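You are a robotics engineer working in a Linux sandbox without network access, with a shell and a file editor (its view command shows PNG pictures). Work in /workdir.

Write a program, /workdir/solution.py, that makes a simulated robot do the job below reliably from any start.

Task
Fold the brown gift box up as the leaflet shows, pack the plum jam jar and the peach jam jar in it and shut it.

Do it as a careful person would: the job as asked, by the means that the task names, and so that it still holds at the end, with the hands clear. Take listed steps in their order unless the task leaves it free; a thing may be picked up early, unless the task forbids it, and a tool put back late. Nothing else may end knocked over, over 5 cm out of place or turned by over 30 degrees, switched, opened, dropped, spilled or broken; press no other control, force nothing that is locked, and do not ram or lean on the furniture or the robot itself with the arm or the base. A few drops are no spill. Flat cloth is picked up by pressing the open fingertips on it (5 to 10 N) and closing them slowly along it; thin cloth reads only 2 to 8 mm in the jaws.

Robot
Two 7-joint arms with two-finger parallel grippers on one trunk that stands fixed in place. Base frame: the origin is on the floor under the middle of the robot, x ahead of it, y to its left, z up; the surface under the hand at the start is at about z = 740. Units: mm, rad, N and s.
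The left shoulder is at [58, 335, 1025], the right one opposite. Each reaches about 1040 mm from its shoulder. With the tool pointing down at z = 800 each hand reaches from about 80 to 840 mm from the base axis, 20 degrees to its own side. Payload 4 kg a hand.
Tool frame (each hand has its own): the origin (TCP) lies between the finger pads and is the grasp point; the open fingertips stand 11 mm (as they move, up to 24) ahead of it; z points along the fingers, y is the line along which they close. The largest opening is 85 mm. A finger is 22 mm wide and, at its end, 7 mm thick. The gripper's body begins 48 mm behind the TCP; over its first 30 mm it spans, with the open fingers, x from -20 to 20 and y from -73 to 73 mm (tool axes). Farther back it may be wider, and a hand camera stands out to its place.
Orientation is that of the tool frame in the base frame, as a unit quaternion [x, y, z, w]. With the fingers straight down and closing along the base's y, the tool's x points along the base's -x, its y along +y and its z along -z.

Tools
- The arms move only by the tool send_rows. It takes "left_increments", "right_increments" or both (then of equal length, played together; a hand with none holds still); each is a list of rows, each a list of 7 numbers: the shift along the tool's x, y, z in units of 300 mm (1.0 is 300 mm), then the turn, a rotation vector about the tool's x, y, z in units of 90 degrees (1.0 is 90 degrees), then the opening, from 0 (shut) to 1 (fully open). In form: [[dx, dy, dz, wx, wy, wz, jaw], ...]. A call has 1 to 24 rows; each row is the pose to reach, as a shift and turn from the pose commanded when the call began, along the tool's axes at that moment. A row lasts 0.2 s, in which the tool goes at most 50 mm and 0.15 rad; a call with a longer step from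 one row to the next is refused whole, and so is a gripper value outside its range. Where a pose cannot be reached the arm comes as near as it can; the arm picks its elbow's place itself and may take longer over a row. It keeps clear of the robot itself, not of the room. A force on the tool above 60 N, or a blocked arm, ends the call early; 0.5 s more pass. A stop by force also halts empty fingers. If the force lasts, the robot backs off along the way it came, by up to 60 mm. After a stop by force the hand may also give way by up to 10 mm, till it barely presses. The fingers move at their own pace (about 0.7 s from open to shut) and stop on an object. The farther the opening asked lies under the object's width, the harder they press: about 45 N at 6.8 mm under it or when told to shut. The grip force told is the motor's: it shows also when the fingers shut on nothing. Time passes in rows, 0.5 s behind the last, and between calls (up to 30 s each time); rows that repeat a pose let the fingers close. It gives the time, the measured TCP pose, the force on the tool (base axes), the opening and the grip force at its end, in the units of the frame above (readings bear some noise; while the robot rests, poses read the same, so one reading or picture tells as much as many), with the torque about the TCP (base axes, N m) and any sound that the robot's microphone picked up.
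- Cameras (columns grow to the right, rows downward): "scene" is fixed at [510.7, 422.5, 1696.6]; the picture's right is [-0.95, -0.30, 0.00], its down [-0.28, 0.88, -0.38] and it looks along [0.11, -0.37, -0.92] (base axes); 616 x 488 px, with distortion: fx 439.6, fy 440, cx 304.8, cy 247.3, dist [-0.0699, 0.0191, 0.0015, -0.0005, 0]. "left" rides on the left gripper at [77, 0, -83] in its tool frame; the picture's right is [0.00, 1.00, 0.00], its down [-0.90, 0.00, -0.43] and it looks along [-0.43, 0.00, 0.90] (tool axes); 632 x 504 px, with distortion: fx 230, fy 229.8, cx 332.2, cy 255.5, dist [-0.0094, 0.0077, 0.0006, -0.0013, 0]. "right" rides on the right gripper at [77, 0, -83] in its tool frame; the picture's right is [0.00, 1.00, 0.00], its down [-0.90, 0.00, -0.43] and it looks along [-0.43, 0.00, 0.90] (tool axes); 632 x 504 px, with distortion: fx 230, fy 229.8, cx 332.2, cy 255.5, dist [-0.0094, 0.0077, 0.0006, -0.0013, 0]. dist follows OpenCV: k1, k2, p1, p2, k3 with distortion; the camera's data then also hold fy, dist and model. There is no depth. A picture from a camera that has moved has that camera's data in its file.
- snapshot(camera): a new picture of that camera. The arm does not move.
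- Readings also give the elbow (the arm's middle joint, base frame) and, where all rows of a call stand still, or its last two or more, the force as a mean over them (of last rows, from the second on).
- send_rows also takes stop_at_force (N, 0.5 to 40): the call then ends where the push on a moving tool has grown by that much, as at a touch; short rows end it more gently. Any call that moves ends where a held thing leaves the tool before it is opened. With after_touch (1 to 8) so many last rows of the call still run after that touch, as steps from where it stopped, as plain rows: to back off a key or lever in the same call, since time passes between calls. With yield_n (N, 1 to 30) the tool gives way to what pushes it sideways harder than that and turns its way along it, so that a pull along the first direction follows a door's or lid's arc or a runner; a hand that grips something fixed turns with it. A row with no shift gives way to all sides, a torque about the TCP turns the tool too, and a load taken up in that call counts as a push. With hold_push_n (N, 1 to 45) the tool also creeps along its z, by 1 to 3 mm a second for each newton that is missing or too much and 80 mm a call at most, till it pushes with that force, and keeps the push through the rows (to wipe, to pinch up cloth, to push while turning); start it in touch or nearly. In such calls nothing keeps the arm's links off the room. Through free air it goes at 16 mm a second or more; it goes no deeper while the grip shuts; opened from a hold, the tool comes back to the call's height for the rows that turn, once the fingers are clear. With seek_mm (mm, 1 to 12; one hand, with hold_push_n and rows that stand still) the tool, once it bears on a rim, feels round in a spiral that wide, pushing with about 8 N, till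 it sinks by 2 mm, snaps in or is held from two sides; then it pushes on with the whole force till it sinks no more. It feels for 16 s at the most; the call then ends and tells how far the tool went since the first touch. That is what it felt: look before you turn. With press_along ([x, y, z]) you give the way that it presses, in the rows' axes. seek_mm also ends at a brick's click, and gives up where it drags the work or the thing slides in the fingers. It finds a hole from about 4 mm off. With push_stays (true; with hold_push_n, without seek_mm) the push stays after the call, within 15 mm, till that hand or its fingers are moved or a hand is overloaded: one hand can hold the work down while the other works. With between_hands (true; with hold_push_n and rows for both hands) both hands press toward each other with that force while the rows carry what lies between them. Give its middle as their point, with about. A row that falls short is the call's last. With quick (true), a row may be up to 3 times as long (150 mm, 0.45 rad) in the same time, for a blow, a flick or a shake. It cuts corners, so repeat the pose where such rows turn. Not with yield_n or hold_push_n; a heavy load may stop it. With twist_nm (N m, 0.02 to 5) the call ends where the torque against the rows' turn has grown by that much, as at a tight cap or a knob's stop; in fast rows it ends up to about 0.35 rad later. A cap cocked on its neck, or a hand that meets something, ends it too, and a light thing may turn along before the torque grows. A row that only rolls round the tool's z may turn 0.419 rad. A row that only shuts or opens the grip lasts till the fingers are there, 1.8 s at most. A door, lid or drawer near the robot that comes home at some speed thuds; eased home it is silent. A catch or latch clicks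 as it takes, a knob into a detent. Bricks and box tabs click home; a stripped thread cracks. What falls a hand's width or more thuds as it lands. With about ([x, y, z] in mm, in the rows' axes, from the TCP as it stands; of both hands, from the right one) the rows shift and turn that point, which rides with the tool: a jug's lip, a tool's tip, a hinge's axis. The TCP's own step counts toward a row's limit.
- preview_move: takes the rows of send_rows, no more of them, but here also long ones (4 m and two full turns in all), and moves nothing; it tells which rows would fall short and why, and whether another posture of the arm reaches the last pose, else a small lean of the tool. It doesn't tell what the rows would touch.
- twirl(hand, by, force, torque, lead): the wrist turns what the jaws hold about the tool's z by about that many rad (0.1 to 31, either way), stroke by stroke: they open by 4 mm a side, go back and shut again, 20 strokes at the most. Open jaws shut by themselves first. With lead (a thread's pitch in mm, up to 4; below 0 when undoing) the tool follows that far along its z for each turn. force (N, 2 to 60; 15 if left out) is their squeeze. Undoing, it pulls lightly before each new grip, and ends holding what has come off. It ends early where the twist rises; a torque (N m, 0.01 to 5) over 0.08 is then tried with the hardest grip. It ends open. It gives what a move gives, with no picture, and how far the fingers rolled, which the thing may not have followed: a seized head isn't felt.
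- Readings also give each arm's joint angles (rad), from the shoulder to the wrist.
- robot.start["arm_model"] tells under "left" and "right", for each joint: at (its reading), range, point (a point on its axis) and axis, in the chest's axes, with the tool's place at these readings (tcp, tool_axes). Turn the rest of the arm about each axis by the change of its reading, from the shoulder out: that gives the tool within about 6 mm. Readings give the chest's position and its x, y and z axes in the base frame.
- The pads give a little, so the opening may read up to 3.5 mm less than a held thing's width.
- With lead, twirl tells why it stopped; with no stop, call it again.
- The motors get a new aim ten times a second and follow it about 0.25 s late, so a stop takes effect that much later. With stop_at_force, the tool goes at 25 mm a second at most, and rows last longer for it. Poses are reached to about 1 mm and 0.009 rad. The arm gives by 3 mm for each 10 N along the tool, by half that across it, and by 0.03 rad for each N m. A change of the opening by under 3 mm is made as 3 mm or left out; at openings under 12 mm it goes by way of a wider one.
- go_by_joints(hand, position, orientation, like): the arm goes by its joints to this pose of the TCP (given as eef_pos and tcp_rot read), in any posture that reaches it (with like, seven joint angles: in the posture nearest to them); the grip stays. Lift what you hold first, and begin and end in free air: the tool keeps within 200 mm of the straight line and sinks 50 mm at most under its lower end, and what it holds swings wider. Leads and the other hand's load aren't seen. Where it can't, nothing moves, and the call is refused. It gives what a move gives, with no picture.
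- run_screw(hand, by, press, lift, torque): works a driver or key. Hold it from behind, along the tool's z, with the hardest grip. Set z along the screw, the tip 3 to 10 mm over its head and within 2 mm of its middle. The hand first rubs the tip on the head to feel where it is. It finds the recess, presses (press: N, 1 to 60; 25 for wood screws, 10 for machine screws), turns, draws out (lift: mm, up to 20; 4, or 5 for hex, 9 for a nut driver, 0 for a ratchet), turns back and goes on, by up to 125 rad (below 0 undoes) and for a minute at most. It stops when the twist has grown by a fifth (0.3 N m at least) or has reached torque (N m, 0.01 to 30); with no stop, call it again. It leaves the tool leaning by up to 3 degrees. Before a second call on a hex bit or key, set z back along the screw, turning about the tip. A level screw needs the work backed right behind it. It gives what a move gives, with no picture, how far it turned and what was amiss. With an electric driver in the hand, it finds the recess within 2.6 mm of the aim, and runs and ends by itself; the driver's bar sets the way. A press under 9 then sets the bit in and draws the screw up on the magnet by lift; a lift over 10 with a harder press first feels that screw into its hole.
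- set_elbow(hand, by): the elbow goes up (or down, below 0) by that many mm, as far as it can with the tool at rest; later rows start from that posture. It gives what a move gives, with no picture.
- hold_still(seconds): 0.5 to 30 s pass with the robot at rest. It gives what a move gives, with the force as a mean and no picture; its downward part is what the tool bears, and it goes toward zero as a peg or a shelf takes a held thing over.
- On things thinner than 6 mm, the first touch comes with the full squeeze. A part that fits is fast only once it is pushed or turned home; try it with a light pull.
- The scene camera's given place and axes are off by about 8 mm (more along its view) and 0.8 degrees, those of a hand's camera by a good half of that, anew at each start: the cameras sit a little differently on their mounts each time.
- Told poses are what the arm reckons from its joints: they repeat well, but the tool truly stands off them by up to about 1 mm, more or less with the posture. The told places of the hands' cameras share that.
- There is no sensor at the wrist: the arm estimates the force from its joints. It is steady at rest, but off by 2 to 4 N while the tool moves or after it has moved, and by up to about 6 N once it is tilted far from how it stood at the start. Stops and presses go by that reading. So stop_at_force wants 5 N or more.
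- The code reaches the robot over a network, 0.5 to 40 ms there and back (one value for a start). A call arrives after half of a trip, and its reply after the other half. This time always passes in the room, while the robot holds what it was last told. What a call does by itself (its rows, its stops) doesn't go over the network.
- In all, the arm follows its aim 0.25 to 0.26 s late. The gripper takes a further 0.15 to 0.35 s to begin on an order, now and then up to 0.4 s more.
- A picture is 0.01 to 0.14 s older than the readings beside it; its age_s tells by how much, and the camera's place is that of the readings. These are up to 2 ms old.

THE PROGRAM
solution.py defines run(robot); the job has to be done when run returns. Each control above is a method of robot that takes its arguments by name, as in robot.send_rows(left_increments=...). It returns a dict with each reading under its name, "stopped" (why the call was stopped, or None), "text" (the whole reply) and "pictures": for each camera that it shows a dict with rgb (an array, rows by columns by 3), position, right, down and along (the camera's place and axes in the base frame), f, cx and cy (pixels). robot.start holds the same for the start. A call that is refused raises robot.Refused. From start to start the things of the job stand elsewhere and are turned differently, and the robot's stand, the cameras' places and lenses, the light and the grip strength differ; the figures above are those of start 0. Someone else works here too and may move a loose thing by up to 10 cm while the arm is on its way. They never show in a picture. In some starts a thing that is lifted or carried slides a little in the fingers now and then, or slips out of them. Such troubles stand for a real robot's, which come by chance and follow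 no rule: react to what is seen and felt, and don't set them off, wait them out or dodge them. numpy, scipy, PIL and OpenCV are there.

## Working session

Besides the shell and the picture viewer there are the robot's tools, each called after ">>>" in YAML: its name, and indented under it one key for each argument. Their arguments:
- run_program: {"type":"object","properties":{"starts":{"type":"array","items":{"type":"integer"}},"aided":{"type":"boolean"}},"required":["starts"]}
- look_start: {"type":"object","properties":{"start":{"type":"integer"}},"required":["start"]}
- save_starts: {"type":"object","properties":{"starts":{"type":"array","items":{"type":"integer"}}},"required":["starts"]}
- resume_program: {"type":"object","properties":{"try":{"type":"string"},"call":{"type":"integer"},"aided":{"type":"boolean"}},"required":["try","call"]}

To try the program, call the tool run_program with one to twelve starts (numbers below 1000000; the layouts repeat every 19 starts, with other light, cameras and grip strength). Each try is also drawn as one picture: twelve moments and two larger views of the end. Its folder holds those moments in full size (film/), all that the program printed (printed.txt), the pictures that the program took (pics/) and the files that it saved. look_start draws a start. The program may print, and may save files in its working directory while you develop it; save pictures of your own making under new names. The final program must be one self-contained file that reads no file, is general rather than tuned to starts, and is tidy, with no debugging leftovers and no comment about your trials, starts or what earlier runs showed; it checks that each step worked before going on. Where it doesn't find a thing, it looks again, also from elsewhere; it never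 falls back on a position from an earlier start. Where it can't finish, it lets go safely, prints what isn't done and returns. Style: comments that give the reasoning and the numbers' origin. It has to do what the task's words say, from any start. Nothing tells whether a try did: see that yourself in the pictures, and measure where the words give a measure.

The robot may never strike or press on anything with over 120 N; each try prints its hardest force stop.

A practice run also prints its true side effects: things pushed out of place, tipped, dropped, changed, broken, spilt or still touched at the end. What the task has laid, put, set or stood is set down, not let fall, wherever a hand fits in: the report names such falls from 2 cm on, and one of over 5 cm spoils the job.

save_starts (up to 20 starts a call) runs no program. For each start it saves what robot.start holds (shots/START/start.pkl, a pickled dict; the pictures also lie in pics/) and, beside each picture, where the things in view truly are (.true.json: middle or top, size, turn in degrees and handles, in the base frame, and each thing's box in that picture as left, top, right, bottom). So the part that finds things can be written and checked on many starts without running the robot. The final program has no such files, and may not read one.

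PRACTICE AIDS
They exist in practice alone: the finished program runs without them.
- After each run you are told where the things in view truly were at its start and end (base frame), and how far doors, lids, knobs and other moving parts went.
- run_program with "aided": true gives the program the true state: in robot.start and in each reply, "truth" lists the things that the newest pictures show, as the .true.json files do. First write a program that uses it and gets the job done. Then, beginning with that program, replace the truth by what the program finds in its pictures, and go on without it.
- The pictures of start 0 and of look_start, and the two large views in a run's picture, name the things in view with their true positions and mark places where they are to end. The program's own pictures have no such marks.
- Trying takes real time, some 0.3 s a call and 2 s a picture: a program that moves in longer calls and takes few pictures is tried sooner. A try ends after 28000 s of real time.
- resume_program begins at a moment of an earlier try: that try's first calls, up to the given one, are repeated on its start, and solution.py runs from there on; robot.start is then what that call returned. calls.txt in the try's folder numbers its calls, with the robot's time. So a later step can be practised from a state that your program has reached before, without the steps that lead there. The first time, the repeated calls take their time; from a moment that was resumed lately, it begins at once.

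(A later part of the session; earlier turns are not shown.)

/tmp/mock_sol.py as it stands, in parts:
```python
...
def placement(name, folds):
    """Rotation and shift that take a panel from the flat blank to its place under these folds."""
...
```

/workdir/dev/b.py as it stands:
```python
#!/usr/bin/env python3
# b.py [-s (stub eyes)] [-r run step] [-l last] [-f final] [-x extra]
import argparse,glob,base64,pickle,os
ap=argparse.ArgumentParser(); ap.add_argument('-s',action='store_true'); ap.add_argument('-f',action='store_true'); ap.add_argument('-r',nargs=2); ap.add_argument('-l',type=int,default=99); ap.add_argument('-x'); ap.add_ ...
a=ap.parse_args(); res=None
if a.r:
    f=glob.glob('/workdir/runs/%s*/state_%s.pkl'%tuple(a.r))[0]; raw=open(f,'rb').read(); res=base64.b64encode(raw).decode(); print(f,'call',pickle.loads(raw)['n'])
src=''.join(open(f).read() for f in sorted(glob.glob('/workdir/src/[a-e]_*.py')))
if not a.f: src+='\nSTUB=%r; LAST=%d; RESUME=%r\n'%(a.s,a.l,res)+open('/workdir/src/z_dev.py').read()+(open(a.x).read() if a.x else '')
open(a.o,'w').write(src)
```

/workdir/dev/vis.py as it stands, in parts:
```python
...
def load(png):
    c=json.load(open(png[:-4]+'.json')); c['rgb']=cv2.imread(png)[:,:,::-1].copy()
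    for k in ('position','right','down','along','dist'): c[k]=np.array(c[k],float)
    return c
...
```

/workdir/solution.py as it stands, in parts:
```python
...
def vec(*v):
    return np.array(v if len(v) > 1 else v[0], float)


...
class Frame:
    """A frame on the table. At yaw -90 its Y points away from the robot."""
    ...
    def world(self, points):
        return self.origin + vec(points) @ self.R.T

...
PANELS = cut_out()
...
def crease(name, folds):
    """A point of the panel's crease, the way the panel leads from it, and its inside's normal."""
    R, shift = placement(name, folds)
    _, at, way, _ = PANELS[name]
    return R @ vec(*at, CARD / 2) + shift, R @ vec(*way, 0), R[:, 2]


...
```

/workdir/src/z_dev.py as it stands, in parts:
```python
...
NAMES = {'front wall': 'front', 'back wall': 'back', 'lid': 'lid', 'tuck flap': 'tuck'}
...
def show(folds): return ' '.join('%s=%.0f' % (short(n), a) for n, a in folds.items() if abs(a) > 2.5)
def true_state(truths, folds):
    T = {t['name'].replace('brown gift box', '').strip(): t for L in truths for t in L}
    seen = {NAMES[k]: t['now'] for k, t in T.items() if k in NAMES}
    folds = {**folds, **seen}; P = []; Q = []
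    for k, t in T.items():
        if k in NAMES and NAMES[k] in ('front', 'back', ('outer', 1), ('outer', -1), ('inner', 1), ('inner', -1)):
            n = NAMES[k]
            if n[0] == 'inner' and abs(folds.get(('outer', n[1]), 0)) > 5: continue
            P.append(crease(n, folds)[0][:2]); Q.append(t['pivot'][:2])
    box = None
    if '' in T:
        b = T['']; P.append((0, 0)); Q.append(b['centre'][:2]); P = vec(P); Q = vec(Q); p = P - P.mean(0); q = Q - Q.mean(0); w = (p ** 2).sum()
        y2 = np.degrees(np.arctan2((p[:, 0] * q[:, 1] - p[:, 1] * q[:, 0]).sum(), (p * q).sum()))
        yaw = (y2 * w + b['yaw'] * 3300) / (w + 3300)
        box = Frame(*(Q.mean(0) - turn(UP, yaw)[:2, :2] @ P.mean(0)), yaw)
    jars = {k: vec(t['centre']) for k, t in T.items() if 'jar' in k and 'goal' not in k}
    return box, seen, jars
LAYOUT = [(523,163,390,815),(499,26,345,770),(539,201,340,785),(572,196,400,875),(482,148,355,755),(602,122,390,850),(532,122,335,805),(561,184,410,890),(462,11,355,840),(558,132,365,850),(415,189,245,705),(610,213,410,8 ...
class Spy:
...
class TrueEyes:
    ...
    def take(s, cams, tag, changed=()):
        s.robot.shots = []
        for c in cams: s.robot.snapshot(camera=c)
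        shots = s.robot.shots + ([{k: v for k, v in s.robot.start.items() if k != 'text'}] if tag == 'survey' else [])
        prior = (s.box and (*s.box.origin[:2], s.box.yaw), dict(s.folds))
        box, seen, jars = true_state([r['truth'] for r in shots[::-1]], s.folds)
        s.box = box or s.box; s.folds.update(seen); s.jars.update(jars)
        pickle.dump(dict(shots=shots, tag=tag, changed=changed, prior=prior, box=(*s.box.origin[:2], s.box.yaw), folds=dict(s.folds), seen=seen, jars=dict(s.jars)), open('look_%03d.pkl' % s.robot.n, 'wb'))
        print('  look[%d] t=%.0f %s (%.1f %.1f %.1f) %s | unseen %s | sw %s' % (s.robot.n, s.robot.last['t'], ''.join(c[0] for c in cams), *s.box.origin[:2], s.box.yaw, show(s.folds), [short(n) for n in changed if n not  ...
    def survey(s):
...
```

```bash
cd /workdir && ls -la --time-style=full-iso runs/038_start1 runs/038_start10 | head -50; grep -n "def \|hold" dev/s2.py | head -60
```

```text
runs/038_start1:
total 20132
drwxr-xr-x  4 agent agent    4096 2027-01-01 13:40:08.314815157 +0000 .
drwxr-xr-x 40 agent agent    4096 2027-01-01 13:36:28.806805899 +0000 ..
-rw-r--r--  1 agent agent    1419 1970-01-01 00:00:00.000000000 +0000 calls.txt
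drwxr-xr-x  2 agent agent    4096 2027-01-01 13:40:08.258815155 +0000 film
-rw-r--r--  1 agent agent 1357885 1970-01-01 00:00:00.000000000 +0000 film.png
-rw-r--r--  1 agent agent 5646760 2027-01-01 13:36:41.554806436 +0000 look_009.pkl
-rw-r--r--  1 agent agent 1920748 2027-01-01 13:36:47.374806682 +0000 look_014.pkl
-rw-r--r--  1 agent agent 1921080 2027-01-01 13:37:16.895703696 +0000 look_021.pkl
-rw-r--r--  1 agent agent 1921080 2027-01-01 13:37:38.317272528 +0000 look_027.pkl
-rw-r--r--  1 agent agent 1921103 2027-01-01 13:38:14.894291910 +0000 look_037.pkl
-rw-r--r--  1 agent agent 1921111 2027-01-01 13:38:40.116148830 +0000 look_047.pkl
-rw-r--r--  1 agent agent 1921127 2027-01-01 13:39:24.901205403 +0000 look_057.pkl
-rw-r--r--  1 agent agent 1921110 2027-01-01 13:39:56.263953925 +0000 look_067.pkl
drwxr-xr-x  2 agent agent    4096 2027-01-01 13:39:56.244395611 +0000 pics
-rw-r--r--  1 agent agent    1804 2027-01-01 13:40:01.155323864 +0000 printed.txt
-rw-r--r--  1 agent agent   45481 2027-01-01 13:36:28.374805880 +0000 solution.py
-rw-r--r--  1 agent agent    2766 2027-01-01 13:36:30.716581166 +0000 state_0.pkl
-rw-r--r--  1 agent agent    3005 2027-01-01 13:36:47.377524993 +0000 state_1.pkl
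-rw-r--r--  1 agent agent    3011 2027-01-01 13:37:38.321402671 +0000 state_2.pkl
-rw-r--r--  1 agent agent    3011 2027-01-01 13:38:14.896343122 +0000 state_3.pkl
-rw-r--r--  1 agent agent   42382 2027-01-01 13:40:01.157996646 +0000 trace.pkl

runs/038_start10:
total 23896
drwxr-xr-x  4 agent agent    4096 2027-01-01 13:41:01.478817399 +0000 .
drwxr-xr-x 40 agent agent    4096 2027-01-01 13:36:28.806805899 +0000 ..
-rw-r--r--  1 agent agent    1832 1970-01-01 00:00:00.000000000 +0000 calls.txt
drwxr-xr-x  2 agent agent    4096 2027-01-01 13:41:01.418817397 +0000 film
-rw-r--r--  1 agent agent 1351944 1970-01-01 00:00:00.000000000 +0000 film.png
-rw-r--r--  1 agent agent 5646007 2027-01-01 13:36:37.266806255 +0000 look_006.pkl
-rw-r--r--  1 agent agent 1920748 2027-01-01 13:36:46.188772503 +0000 look_012.pkl
-rw-r--r--  1 agent agent 1921080 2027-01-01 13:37:07.807265576 +0000 look_018.pkl
-rw-r--r--  1 agent agent 1921104 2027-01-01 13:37:46.012075232 +0000 look_028.pkl
-rw-r--r--  1 agent agent 1921111 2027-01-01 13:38:12.518810273 +0000 look_038.pkl
-rw-r--r--  1 agent agent 1921127 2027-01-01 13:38:49.862811848 +0000 look_048.pkl
-rw-r--r--  1 agent agent 1921110 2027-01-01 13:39:15.354812923 +0000 look_058.pkl
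-rw-r--r--  1 agent agent 1921127 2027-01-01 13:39:55.274056377 +0000 look_068.pkl
-rw-r--r--  1 agent agent 1921110 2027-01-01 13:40:19.905729635 +0000 look_078.pkl
-rw-r--r--  1 agent agent 1921014 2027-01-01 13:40:37.071655833 +0000 look_085.pkl
drwxr-xr-x  2 agent agent    4096 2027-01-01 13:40:37.037139668 +0000 pics
-rw-r--r--  1 agent agent    2591 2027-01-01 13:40:46.626816773 +0000 printed.txt
-rw-r--r--  1 agent agent   45481 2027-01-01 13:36:28.813085855 +0000 solution.py
-rw-r--r--  1 agent agent    2766 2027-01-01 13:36:30.697010322 +0000 state_0.pkl
-rw-r--r--  1 agent agent    3004 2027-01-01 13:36:46.194871227 +0000 state_1.pkl
-rw-r--r--  1 agent agent    3010 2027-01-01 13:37:07.811939409 +0000 state_2.pkl
-rw-r--r--  1 agent agent    3010 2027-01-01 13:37:46.013823273 +0000 state_3.pkl
-rw-r--r--  1 agent agent   55331 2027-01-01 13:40:46.631618401 +0000 trace.pkl
2:def steps(a,b,d): return np.linspace(a,b,int(abs(b-a)/d)+2)[1:]
3:def wait(A,t): A.now=A.robot.hold_still(seconds=t); A.n+=1; A.keep()
4:def grip(B,name,ang,d,along,beta,jaw,up):
8:def base_hold(B,X,Y,ax,ay,cam): return B.tip((X,Y,3+11*sind(np.hypot(ax,ay))),lean(ax,ay),cam)
9:def press_rows(A,B,h,H,N=35):
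14:    def __init__(s,A,B,h,name,L,along,cam,push):
17:    def W(s,pt,t=6): return s.B.tip(pt,lean(*(s.o[:2]*t)),s.cam,30,toward=s.o)
18:    def dirs(s,t): return s.o*cosd(t)+UP*sind(t),-s.o*sind(t)+UP*cosd(t)
19:    def beside(s,z): return s.W(s.H+s.o*(s.L+5)+UP*(z-1.5))
20:    def touched(s):
22:    def edge(s,t,Fr):
25:    def face(s,t,F=4):
28:    def lift(s,Fr): return s.A.route(s.h,[s.edge(t,Fr) for t in (0,0,2,5,10,15,20,25,32,40,48,55)],6)
29:def front_wall(A,B):
30:    H=base_hold(B,0,40,0,25,(0,1,0)); F=Flap(A,B,'right','front',61.5,(25,0,0),(-1,0,0),46)
32:    A.play({'left':press_rows(A,B,'left',H),'right':[F.beside(-1),F.beside(-3)]}); F.touched(); st(A,B,'hold')
38:def back_wall(A,B):
40:    H=base_hold(B,30,0,20,0,(-1,0,0)); F=Flap(A,B,'left',E,48,(0,25,0),(0,1,0),34)
42:    A.play({'right':press_rows(A,B,'right',H),'left':[F.beside(-1),F.beside(-3)]}); F.touched(); st(A,B,'hold')
```

View /workdir/runs/038_start1/film.png

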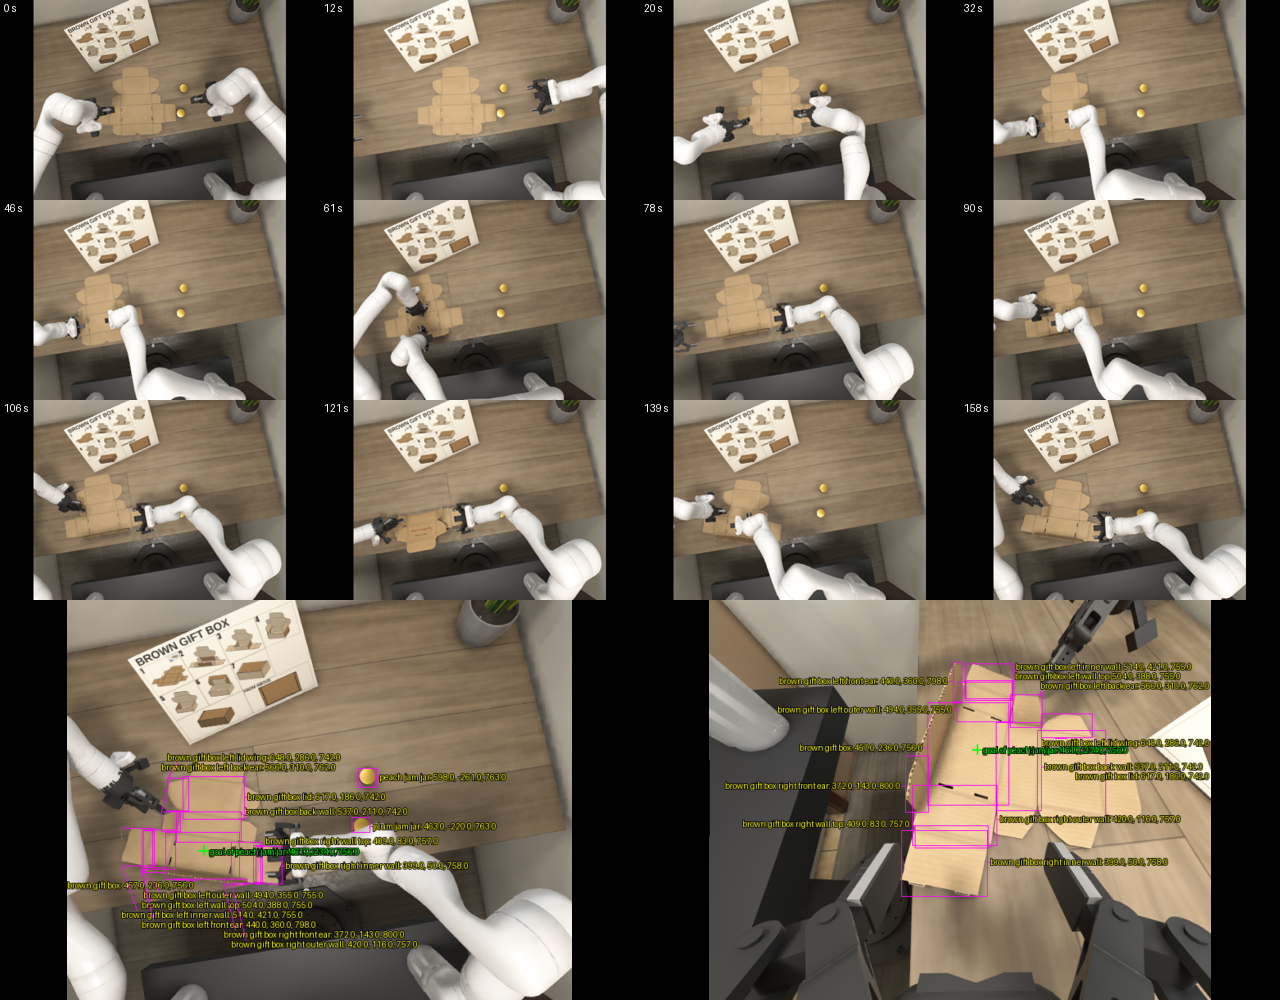

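```bash
cd /workdir && sed -n 29,75p dev/s2.py; python3 - <<'E'
import pickle
d=pickle.load(open('runs/038_start1/look_057.pkl','rb'))
for s in d['shots']:
    print([ (t['name'].replace('brown gift box',''),t.get('now')) for t in s['truth']])
    print(s.keys()); print(s['pictures'].keys())
print([t for t in d['shots'][0]['truth'] if 'lid' in t['name']][0])
E
```

```text
def front_wall(A,B):
    H=base_hold(B,0,40,0,25,(0,1,0)); F=Flap(A,B,'right','front',61.5,(25,0,0),(-1,0,0),46)
    A.reach({'left':H.back(3),'right':F.beside(3)})
    A.play({'left':press_rows(A,B,'left',H),'right':[F.beside(-1),F.beside(-3)]}); F.touched(); st(A,B,'hold')
    A.play({'right':F.lift(10)}); st(A,B,'arc')
    A.go('right',*[F.face(t) for t in steps(60,139,10)],step=12); wait(A,6); st(A,B,'over')
    out=F.face(75,0).moved(B.d(0,-10,0))
    A.go('right',*[F.face(t) for t in steps(139,80,15)],out,out.moved((0,0,70)),step=20)
    A.go('left',H.back(3),H.back(90))
def back_wall(A,B):
    E=('back ear',-1)
    H=base_hold(B,30,0,20,0,(-1,0,0)); F=Flap(A,B,'left',E,48,(0,25,0),(0,1,0),34)
    A.reach({'right':H.back(3),'left':F.beside(3)},z=880,back=80,swivel=35)
    A.play({'right':press_rows(A,B,'right',H),'left':[F.beside(-1),F.beside(-3)]}); F.touched(); st(A,B,'hold')
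    A.play({'left':F.lift(8)}); st(A,B,'arc')
    A.go('left',*[F.face(t,2) for t in steps(60,118,10)],step=12); st(A,B,'over')
    out=F.face(50,0).moved(B.d(-6,0,0))
    A.go('left',*[F.face(t,2) for t in steps(118,70,15)],F.face(65,0).moved((0,0,40)),step=20)
    T=truth(A,'left'); e=T['left back ear']['now']
    if e<35: return False
    G=lambda th,e,jaw=0: grip(B,E,{'back':th,E:e},17,28,27,jaw,(0,1,0))
    A.go('left',G(0,e,22).back(55)); jt(A,'left'); A.go('left',G(0,e,22),step=20); A.go('left',G(0,e),G(0,e)); st(A,B,'pinch')
    A.go('right',H.back(3),H.back(90),H.back(90).moved(B.d(200,-60,60)))
    ear=lambda th: np.interp(th,[0,90,135,154],[e,0,-15,-36])
    A.go('left',*[G(th,ear(th)) for th in steps(0,90,6)]); st(A,B,'90'); jt(A,'left'); truth(A,'right')
    A.go('left',*[G(th,ear(th)) for th in steps(90,154,6)]); st(A,B,'154'); jt(A,'left'); truth(A,'right')
    wait(A,8)
    A.go('left',*[G(th,ear(th)*(th>90)) for th in steps(154,88,6)]); st(A,B,'82'); jt(A,'left')
    A.go('left',G(88,0,22),G(88,0,22)); A.go('left',G(88,0,22).back(70)); truth(A,'right')
    return True
[('', None), ('plum jam jar', None), (' inside', None), ('peach jam jar', None), (' right lid wing', 0.0), (' left lid wing', 0.0), (' left front ear', -1.2), (' right inner wall', -0.0), (' left inner wall', 0.3), (' left wall top', 0.5), (' right wall top', 0.2), (' right back ear', -18.1), (' left back ear', 7.1), (' left outer wall', 0.6), (' right front ear', -1.2), (' right outer wall', 0.1)]
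dict_keys(['stopped', 't', 'left_eef_pos', 'left_tcp_rot', 'left_force', 'left_mean force', 'left_ft_torque', 'left_opening', 'left_grip_force', 'left_joint angles', 'left_elbow', 'right_eef_pos', 'right_tcp_rot', 'right_force', 'right_mean force', 'right_ft_torque', 'right_opening', 'right_grip_force', 'right_joint angles', 'right_elbow', "left joints allow a turn about the tool's z of", 'chest position', 'chest axes', 'truth', 'pictures', 'taken'])
dict_keys(['left'])
[('', None), ('plum jam jar', None), (' inside', None), ('peach jam jar', None), (' right lid wing', 0.0), (' left lid wing', 0.0), (' left front ear', -1.2), (' right inner wall', -0.0), (' left inner wall', 0.3), (' left wall top', 0.5), (' right wall top', 0.2), (' right back ear', -18.1), (' left back ear', 7.1), (' left outer wall', 0.6), (' right front ear', -1.2), (' right outer wall', 0.1)]
dict_keys(['stopped', 't', 'left_eef_pos', 'left_tcp_rot', 'left_force', 'left_mean force', 'left_ft_torque', 'left_opening', 'left_grip_force', 'left_joint angles', 'left_elbow', 'right_eef_pos', 'right_tcp_rot', 'right_force', 'right_mean force', 'right_ft_torque', 'right_opening', 'right_grip_force', 'right_joint angles', 'right_elbow', "left joints allow a turn about the tool's z of", 'chest position', 'chest axes', 'truth', 'pictures', 'taken'])
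dict_keys(['right'])
{'name': 'brown gift box right lid wing', 'centre': [521.0, 117.0, 857.0], 'handles': [[519.0, 94.0, 868.0]], 'moves': 'turns', 'axis': [-0.04, 0.0, -1.0], 'pivot': [523.0, 140.0, 855.0], 'now': 0.0, 'shut_open': [90.0, 0.0]}
```

```bash
cd /workdir && python3 - <<'E'
s=open('src/z_dev.py').read()
a=s.index("def true_state"); b=s.index("LAYOUT =")
new='''def true_state(truths, folds, box=None):
    T = {t['name'].replace('brown gift box', '').strip(): t for L in truths for t in L}
    seen = {NAMES[k]: t['now'] for k, t in T.items() if k in NAMES}
    hidden = set()
    for n in seen:
        while PANELS[n][0] != 'base':
            n = PANELS[n][0]
            if n not in seen: hidden.add(n)
    hidden = sorted(hidden, key=str); folds = {**folds, **seen}
    def res(v):
        B = Frame(*v[:3]); f = {**folds, **dict(zip(hidden, v[3:]))}; r = []
        for k, t in T.items():
            if k in NAMES:
                p, out, nrm = crease(NAMES[k], f); ax = B.R @ np.cross(out, nrm); p = B.world(p)
                r += [np.cross(vec(t['pivot']) - p, ax), 40 * np.cross(ax, t['axis'])]
        if '' in T: r += [(B.origin - T['']['centre'])[:2], [(v[2] - T['']['yaw']) * .7]]
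        return np.concatenate(r + [1e-3 * (v[3:] - [folds.get(n, 0) for n in hidden])])
    if '' in T or (box and len(seen) > 2):
        v0 = [*T['']['centre'][:2], T['']['yaw']] if '' in T else [*box.origin[:2], box.yaw]
        fit = min((least_squares(res, v0 + [g if g else folds.get(n, 0) for n in hidden]) for g in (0, 45, 90)), key=lambda f: round(f.cost, 2))
        box = Frame(*fit.x[:3]); seen.update(zip(hidden, fit.x[3:]))
    jars = {k: vec(t['centre']) for k, t in T.items() if 'jar' in k and 'goal' not in k}
    return box, seen, jars
'''
s=s[:a]+new+s[b:]
s=s.replace("true_state([r['truth'] for r in shots[::-1]], s.folds)","true_state([r['truth'] for r in shots[::-1]], s.folds, s.box)")
open('src/z_dev.py','w').write(s)
E
python3 dev/b.py -s; python3 - <<'E'
import pickle,runpy
S=runpy.run_path('/workdir/solution.py')
for f in ('038_start1/look_057','038_start1/look_047','038_start10/look_048','038_start10/look_085'):
    d=pickle.load(open('/workdir/runs/%s.pkl'%f,'rb'))
    b,seen,j=S['true_state']([s['truth'] for s in d['shots']],d['prior'][1]); print(b.origin,b.yaw,S['show'](seen))
E
```

```text
[473.  227.6 740. ] -95.69915553085174 rBE=-18 lBE=7 BAC=88 FRO=79
[483.2 221.9 740. ] -89.0592135730686 lBE=64 FRO=79
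[403.8 230.9 740. ] -100.15741152533258 rBE=-16 lBE=7 BAC=88 FRO=79
[452.8 259.1 740. ] -137.68876233205347 rBE=-13 LID=17 BAC=76 FRO=79
```

>>> run_program:
  starts: [1,10]
  aided: true

```text
start 1: the program ran to its end; ended at 203 s after 88 calls; force stops 0; side effects: gift box front is still touched; picture: runs/039_start1/film.png
truly, at the start (base frame, mm): brown gift box middle [499.0, 26.0, 741.0], turned -97.0 degrees; plum jam jar middle [463.0, -220.0, 763.0], turned -100.0 degrees; brown gift box inside top [503.0, 26.0, 743.0], turned -97.0 degrees; peach jam jar middle [598.0, -261.0, 763.0], turned -111.0 degrees; brown gift box left outer wall middle [514.0, 151.0, 741.0], turned to -0.0 degrees (shut 90.0, open 0.0); brown gift box left wall top middle [519.0, 185.0, 741.0], turned to 0.0 degrees (shut 90.0, open 0.0); brown gift box left inner wall middle [523.0, 219.0, 741.0], turned to 0.0 degrees (shut 90.0, open 0.0); brown gift box left back ear middle [596.0, 129.0, 741.0], turned to 0.0 degrees (shut 90.0, open 0.0); brown gift box left front ear middle [430.0, 150.0, 741.0], turned to -0.0 degrees (shut 90.0, open 0.0); brown gift box back wall middle [584.0, 16.0, 741.0], turned to -0.0 degrees (shut 90.0, open 0.0); brown gift box front wall middle [414.0, 37.0, 741.0], turned to 0.0 degrees (shut 90.0, open 0.0); brown gift box left lid wing middle [680.0, 110.0, 741.0], turned to 0.0 degrees (shut 90.0, open 0.0); brown gift box right inner wall middle [475.0, -166.0, 741.0], turned to 0.0 degrees (shut 90.0, open 0.0); brown gift box right wall top middle [479.0, -132.0, 741.0], turned to 0.0 degrees (shut 90.0, open 0.0); brown gift box lid middle [667.0, 6.0, 741.0], turned to -0.0 degrees (shut 90.0, open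 0.0); brown gift box right outer wall middle [484.0, -98.0, 741.0], turned to -0.0 degrees (shut 90.0, open 0.0)
truly, at the end (base frame, mm): brown gift box middle [493.0, 226.0, 742.0], turned -90.0 degrees; plum jam jar middle [463.0, -220.0, 763.0], turned -100.0 degrees; brown gift box inside top [497.0, 226.0, 743.0], turned -90.0 degrees; peach jam jar middle [598.0, -261.0, 763.0], turned -111.0 degrees; brown gift box front wall middle [439.0, 227.0, 773.0], turned to 90.1 degrees (shut 90.0, open 0.0); brown gift box left front ear middle [439.0, 340.0, 772.0], turned to -1.0 degrees (shut 90.0, open 0.0); brown gift box left outer wall middle [494.0, 351.0, 742.0], turned to 0.8 degrees (shut 90.0, open 0.0); brown gift box back wall middle [556.0, 226.0, 772.0], turned to 74.9 degrees (shut 90.0, open 0.0); brown gift box left back ear middle [553.0, 340.0, 771.0], turned to 6.9 degrees (shut 90.0, open 0.0); brown gift box left wall top middle [494.0, 386.0, 742.0], turned to 0.4 degrees (shut 90.0, open 0.0); brown gift box right lid wing middle [577.0, 121.0, 853.0], turned to 0.0 degrees (shut 90.0, open 0.0); brown gift box left lid wing middle [578.0, 331.0, 853.0], turned to 0.0 degrees (shut 90.0, open 0.0); brown gift box lid middle [577.0, 226.0, 853.0], turned to 0.3 degrees (shut 90.0, open 0.0); brown gift box right inner wall middle [493.0, 32.0, 743.0], turned to 0.6 degrees (shut 90.0, open 0.0); brown gift box left inner wall middle [494.0, 421.0, 743.0], turned to 0.2 degrees (shut 90.0, open 0.0); brown gift box right front ear middle [439.0, 113.0, 772.0], turned to -1.0 degrees (shut 90.0, open 0.0)
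truly, parts that move: brown gift box left outer wall turns from 90 (shut) to 0 (open) degrees: -0 at the start, -0 to 2.5 on the way, 0.8 at the end; brown gift box left wall top turns from 90 (shut) to 0 (open) degrees: 0 at the start, 0 to 0.4 on the way, 0.4 at the end; brown gift box left inner wall turns from 90 (shut) to 0 (open) degrees: 0 at the start, 0 to 0.2 on the way, 0.2 at the end; brown gift box left back ear turns from 90 (shut) to 0 (open) degrees: 0 at the start, -37.3 to 119.1 on the way, 6.9 at the end; brown gift box left front ear turns from 90 (shut) to 0 (open) degrees: -0 at the start, -4.2 to -0 on the way, -1 at the end; brown gift box back wall turns from 90 (shut) to 0 (open) degrees: -0 at the start, -0 to 150 on the way, 74.9 at the end; brown gift box front wall turns from 90 (shut) to 0 (open) degrees: 0 at the start, 0 to 136.8 on the way, 90.1 at the end; brown gift box left lid wing turns from 90 (shut) to 0 (open) degrees: 0 at the start, 0 to 0 on the way, 0 at the end
STEP 0 survey [0] t=0.0
   jump[2] left [-0.95, 0.69, -0.69, 1.36, -0.15, 1.43, 1.95] t 5.5
   jump[3] left [-1.1, 0.83, -1.07, 1.36, 0.11, 1.42, 1.72] t 7.1
   jump[4] right [-0.64, 0.52, -0.37, 1.55, -0.42, 1.32, 2.02] t 8.9
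   jump[5] right [-0.3, 0.49, 0.16, 1.56, -0.62, 1.43, 2.21] t 10.9
   jump[6] right [0.02, 0.54, 0.66, 1.58, -0.8, 1.57, 2.38] t 12.9
  look[9] t=13 lrs (499.0 26.4 -97.1)  | unseen [] | sw [44, -18]
   jump[11] left [-0.67, 0.52, -1.07, 1.99, 0.29, 0.55, -0.53] t 18.7
   jump[12] left [-0.77, 0.7, -1.35, 1.98, 0.71, 0.67, -0.92] t 20.6
  look[14] t=21 lr (498.8 26.4 -97.0)  | unseen [] | sw [43, -20]
STEP 1 square_up [14] t=20.6
  look[21] t=36 lr (488.0 200.7 -91.8)  | unseen [] | sw [91, -2]
  look[27] t=49 lr (483.0 222.0 -89.3)  | unseen [] | sw [88, 0]
STEP 2 front_wall [27] t=48.7
  look[37] t=77 lr (482.8 222.0 -89.3) FRO=80 | unseen [] | sw [88, 3]
STEP 3 back_wall [37] t=76.7
  look[47] t=99 lr (482.8 221.9 -89.3) FRO=80 lBE=62 | unseen [] | sw [87, 7]
  look[57] t=131 lr (471.7 229.1 -97.3) FRO=79 BAC=88 lBE=7 rBE=-18 | unseen [] | sw [88, 7]
STEP 4 right_ears [57] t=130.8
   jump[59] left [-1.25, 1.04, -1.36, 2.12, 0.7, 0.74, 1.32] t 134.2
   jump[60] left [-1.18, 0.85, -1.13, 2.12, 0.34, 0.61, 1.69] t 135.9
  look[65] t=141 r (495.1 225.3 -90.2) FRO=90 BAC=85 lBE=7 rBE=-18 | unseen [] | sw [40, 7]
   jump[67] right [0.4, 0.96, 0.17, 1.47, -1.34, 0.98, 2.22] t 146.3
   jump[68] right [0.55, 0.99, 0.44, 1.47, -1.5, 1.14, 2.25] t 148.5
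  look[74] t=165 r (492.8 227.3 -90.3) FRO=90 BAC=80 lBE=7 rBE=-18 | unseen ['rBE'] | sw [40, -12]
  look[81] t=184 r (493.1 226.7 -90.3) FRO=90 BAC=76 lBE=7 rBE=-18 rT=18 | unseen ['rBE'] | sw [40, -11]
  look[88] t=203 r (493.2 226.5 -90.3) FRO=90 BAC=75 lBE=7 rBE=-18 | unseen ['rBE'] | sw [40, -9]
FAILED Stuck('could not fold in the right back ear') [88]

start 10: the program ran to its end; ended at 125 s after 55 calls; force stops 0; side effects: gift box front is still touched; picture: runs/039_start10/film.png
truly, at the start (base frame, mm): brown gift box middle [415.0, 189.0, 741.0], turned -98.0 degrees; plum jam jar middle [357.0, -161.0, 763.0], turned -84.0 degrees; brown gift box inside top [419.0, 188.0, 743.0], turned -98.0 degrees; peach jam jar middle [476.0, -112.0, 763.0], turned -92.0 degrees; brown gift box left back ear middle [515.0, 289.0, 741.0], turned to 0.0 degrees (shut 90.0, open 0.0); brown gift box back wall middle [500.0, 176.0, 741.0], turned to -0.0 degrees (shut 90.0, open 0.0); brown gift box left outer wall middle [433.0, 312.0, 741.0], turned to -0.0 degrees (shut 90.0, open 0.0); brown gift box left wall top middle [438.0, 347.0, 741.0], turned to 0.0 degrees (shut 90.0, open 0.0); brown gift box left lid wing middle [598.0, 268.0, 741.0], turned to 0.0 degrees (shut 90.0, open 0.0); brown gift box lid middle [583.0, 164.0, 741.0], turned to -0.0 degrees (shut 90.0, open 0.0); brown gift box left inner wall middle [443.0, 381.0, 741.0], turned to 0.0 degrees (shut 90.0, open 0.0); brown gift box left front ear middle [348.0, 313.0, 741.0], turned to -0.0 degrees (shut 90.0, open 0.0); brown gift box front wall middle [331.0, 201.0, 741.0], turned to 0.0 degrees (shut 90.0, open 0.0); brown gift box right lid wing middle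 [567.0, 60.0, 741.0], turned to 0.0 degrees (shut 90.0, open 0.0); brown gift box right back ear middle [481.0, 64.0, 741.0], turned to 0.0 degrees (shut 90.0, open 0.0); brown gift box right inner wall middle [387.0, -3.0, 741.0], turned to 0.0 degrees (shut 90.0, open 0.0)
truly, at the end (base frame, mm): brown gift box middle [494.0, 225.0, 742.0], turned -90.0 degrees; plum jam jar middle [357.0, -161.0, 763.0], turned -84.0 degrees; brown gift box inside top [498.0, 225.0, 743.0], turned -90.0 degrees; peach jam jar middle [476.0, -112.0, 763.0], turned -92.0 degrees; brown gift box front wall middle [440.0, 226.0, 773.0], turned to 90.4 degrees (shut 90.0, open 0.0); brown gift box left front ear middle [440.0, 339.0, 772.0], turned to -1.1 degrees (shut 90.0, open 0.0); brown gift box left outer wall middle [495.0, 350.0, 742.0], turned to 0.1 degrees (shut 90.0, open 0.0); brown gift box left wall top middle [495.0, 385.0, 742.0], turned to 0.1 degrees (shut 90.0, open 0.0); brown gift box back wall middle [580.0, 225.0, 742.0], turned to -0.0 degrees (shut 90.0, open 0.0); brown gift box right inner wall middle [493.0, 31.0, 742.0], turned to -0.0 degrees (shut 90.0, open 0.0); brown gift box right front ear middle [439.0, 112.0, 772.0], turned to -1.1 degrees (shut 90.0, open 0.0); brown gift box left back ear middle [579.0, 338.0, 742.0], turned to 0.1 degrees (shut 90.0, open 0.0); brown gift box left inner wall middle [495.0, 419.0, 742.0], turned to -0.0 degrees (shut 90.0, open 0.0); brown gift box right wall top middle [493.0, 65.0, 742.0], turned to 0.1 degrees (shut 90.0, open 0.0); brown gift box right outer wall middle [493.0, 100.0, 742.0], turned to -0.0 degrees (shut 90.0, open 0.0); brown gift box right back ear middle [577.0, 111.0, 742.0], turned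 to 0.1 degrees (shut 90.0, open 0.0)
truly, parts that move: brown gift box left back ear turns from 90 (shut) to 0 (open) degrees: 0 at the start, 0 to 0.1 on the way, 0.1 at the end; brown gift box back wall turns from 90 (shut) to 0 (open) degrees: -0 at the start, -0 to -0 on the way, -0 at the end; brown gift box left outer wall turns from 90 (shut) to 0 (open) degrees: -0 at the start, -0 to 0.8 on the way, 0.1 at the end; brown gift box left wall top turns from 90 (shut) to 0 (open) degrees: 0 at the start, 0 to 0.1 on the way, 0.1 at the end; brown gift box left lid wing turns from 90 (shut) to 0 (open) degrees: 0 at the start, 0 to 0 on the way, 0 at the end; brown gift box lid turns from 90 (shut) to 0 (open) degrees: -0 at the start, -0 to 0.1 on the way, 0 at the end; brown gift box left inner wall turns from 90 (shut) to 0 (open) degrees: 0 at the start, 0 to 0 on the way, -0 at the end; brown gift box left front ear turns from 90 (shut) to 0 (open) degrees: -0 at the start, -3.2 to -0 on the way, -1.1 at the end
STEP 0 survey [0] t=0.0
   jump[2] right [-0.26, 0.49, 0.2, 1.56, -0.64, 1.44, 2.23] t 6.1
   jump[3] right [0.02, 0.54, 0.66, 1.58, -0.8, 1.58, 2.38] t 8.5
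  look[6] t=8 lrs (414.8 188.7 -98.5)  | unseen [] | sw [22, -18]
   jump[8] left [-1.23, 0.32, -0.96, 2.15, -0.28, 0.71, 0.47] t 15.4
   jump[9] left [-1.41, 0.48, -1.29, 2.15, 0.06, 0.67, 0.1] t 17.2
   jump[10] left [-1.45, 0.65, -1.49, 2.14, 0.39, 0.72, -0.25] t 18.9
  look[12] t=19 lr (414.7 188.6 -98.4)  | unseen [] | sw [43, -19]
STEP 1 square_up [12] t=18.9
  look[18] t=33 lr (415.0 220.7 -91.6) BAC=180 | unseen [] | sw [87, 4]
STEP 2 front_wall [18] t=32.9
  look[28] t=61 lr (415.7 220.4 -91.6) FRO=79 BAC=180 | unseen [] | sw [86, 5]
STEP 3 back_wall [28] t=61.2
STEP 4 right_ears [28] t=61.2
  look[34] t=70 r (493.9 225.4 -90.1) FRO=91 | unseen [] | sw [66, 5]
  look[41] t=89 r (494.1 225.3 -90.3) FRO=90 | unseen [] | sw [67, -9]
  look[48] t=107 r (494.1 225.3 -90.3) FRO=90 | unseen [] | sw [67, -10]
  look[55] t=125 r (494.1 225.3 -90.3) FRO=90 | unseen [] | sw [67, -11]
FAILED Stuck('could not fold in the right back ear') [55]
```

```bash
cd /workdir && python3 - <<'E'
s=open('src/z_dev.py').read()
s=s.replace("r += [np.cross(vec(t['pivot']) - p, ax), 40 * np.cross(ax, t['axis'])]",
"""R, sh = placement(NAMES[k], f); o = vec(PANELS[NAMES[k]][3]); mid = B.world(R @ vec(*(o.min(0) + o.max(0)) / 2, 1.5) + sh)
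                r += [np.cross(vec(t['pivot']) - p, ax), 40 * np.cross(ax, t['axis']), 0.05 * (mid - t['centre'])]""")
s=s.replace("s.box = box or s.box; s.folds.update(seen); s.jars.update(jars)",
"""s.box = box or s.box; s.folds.update(seen); s.jars.update(jars)
        for n in changed:
            if n not in seen and not (tag == 'look' and len(changed) == 2 and changed[0][0] == 'front ear'): s.folds[n] = 88.""")
open('src/z_dev.py','w').write(s)
E
python3 dev/b.py -s
```

```text
(no output)
```

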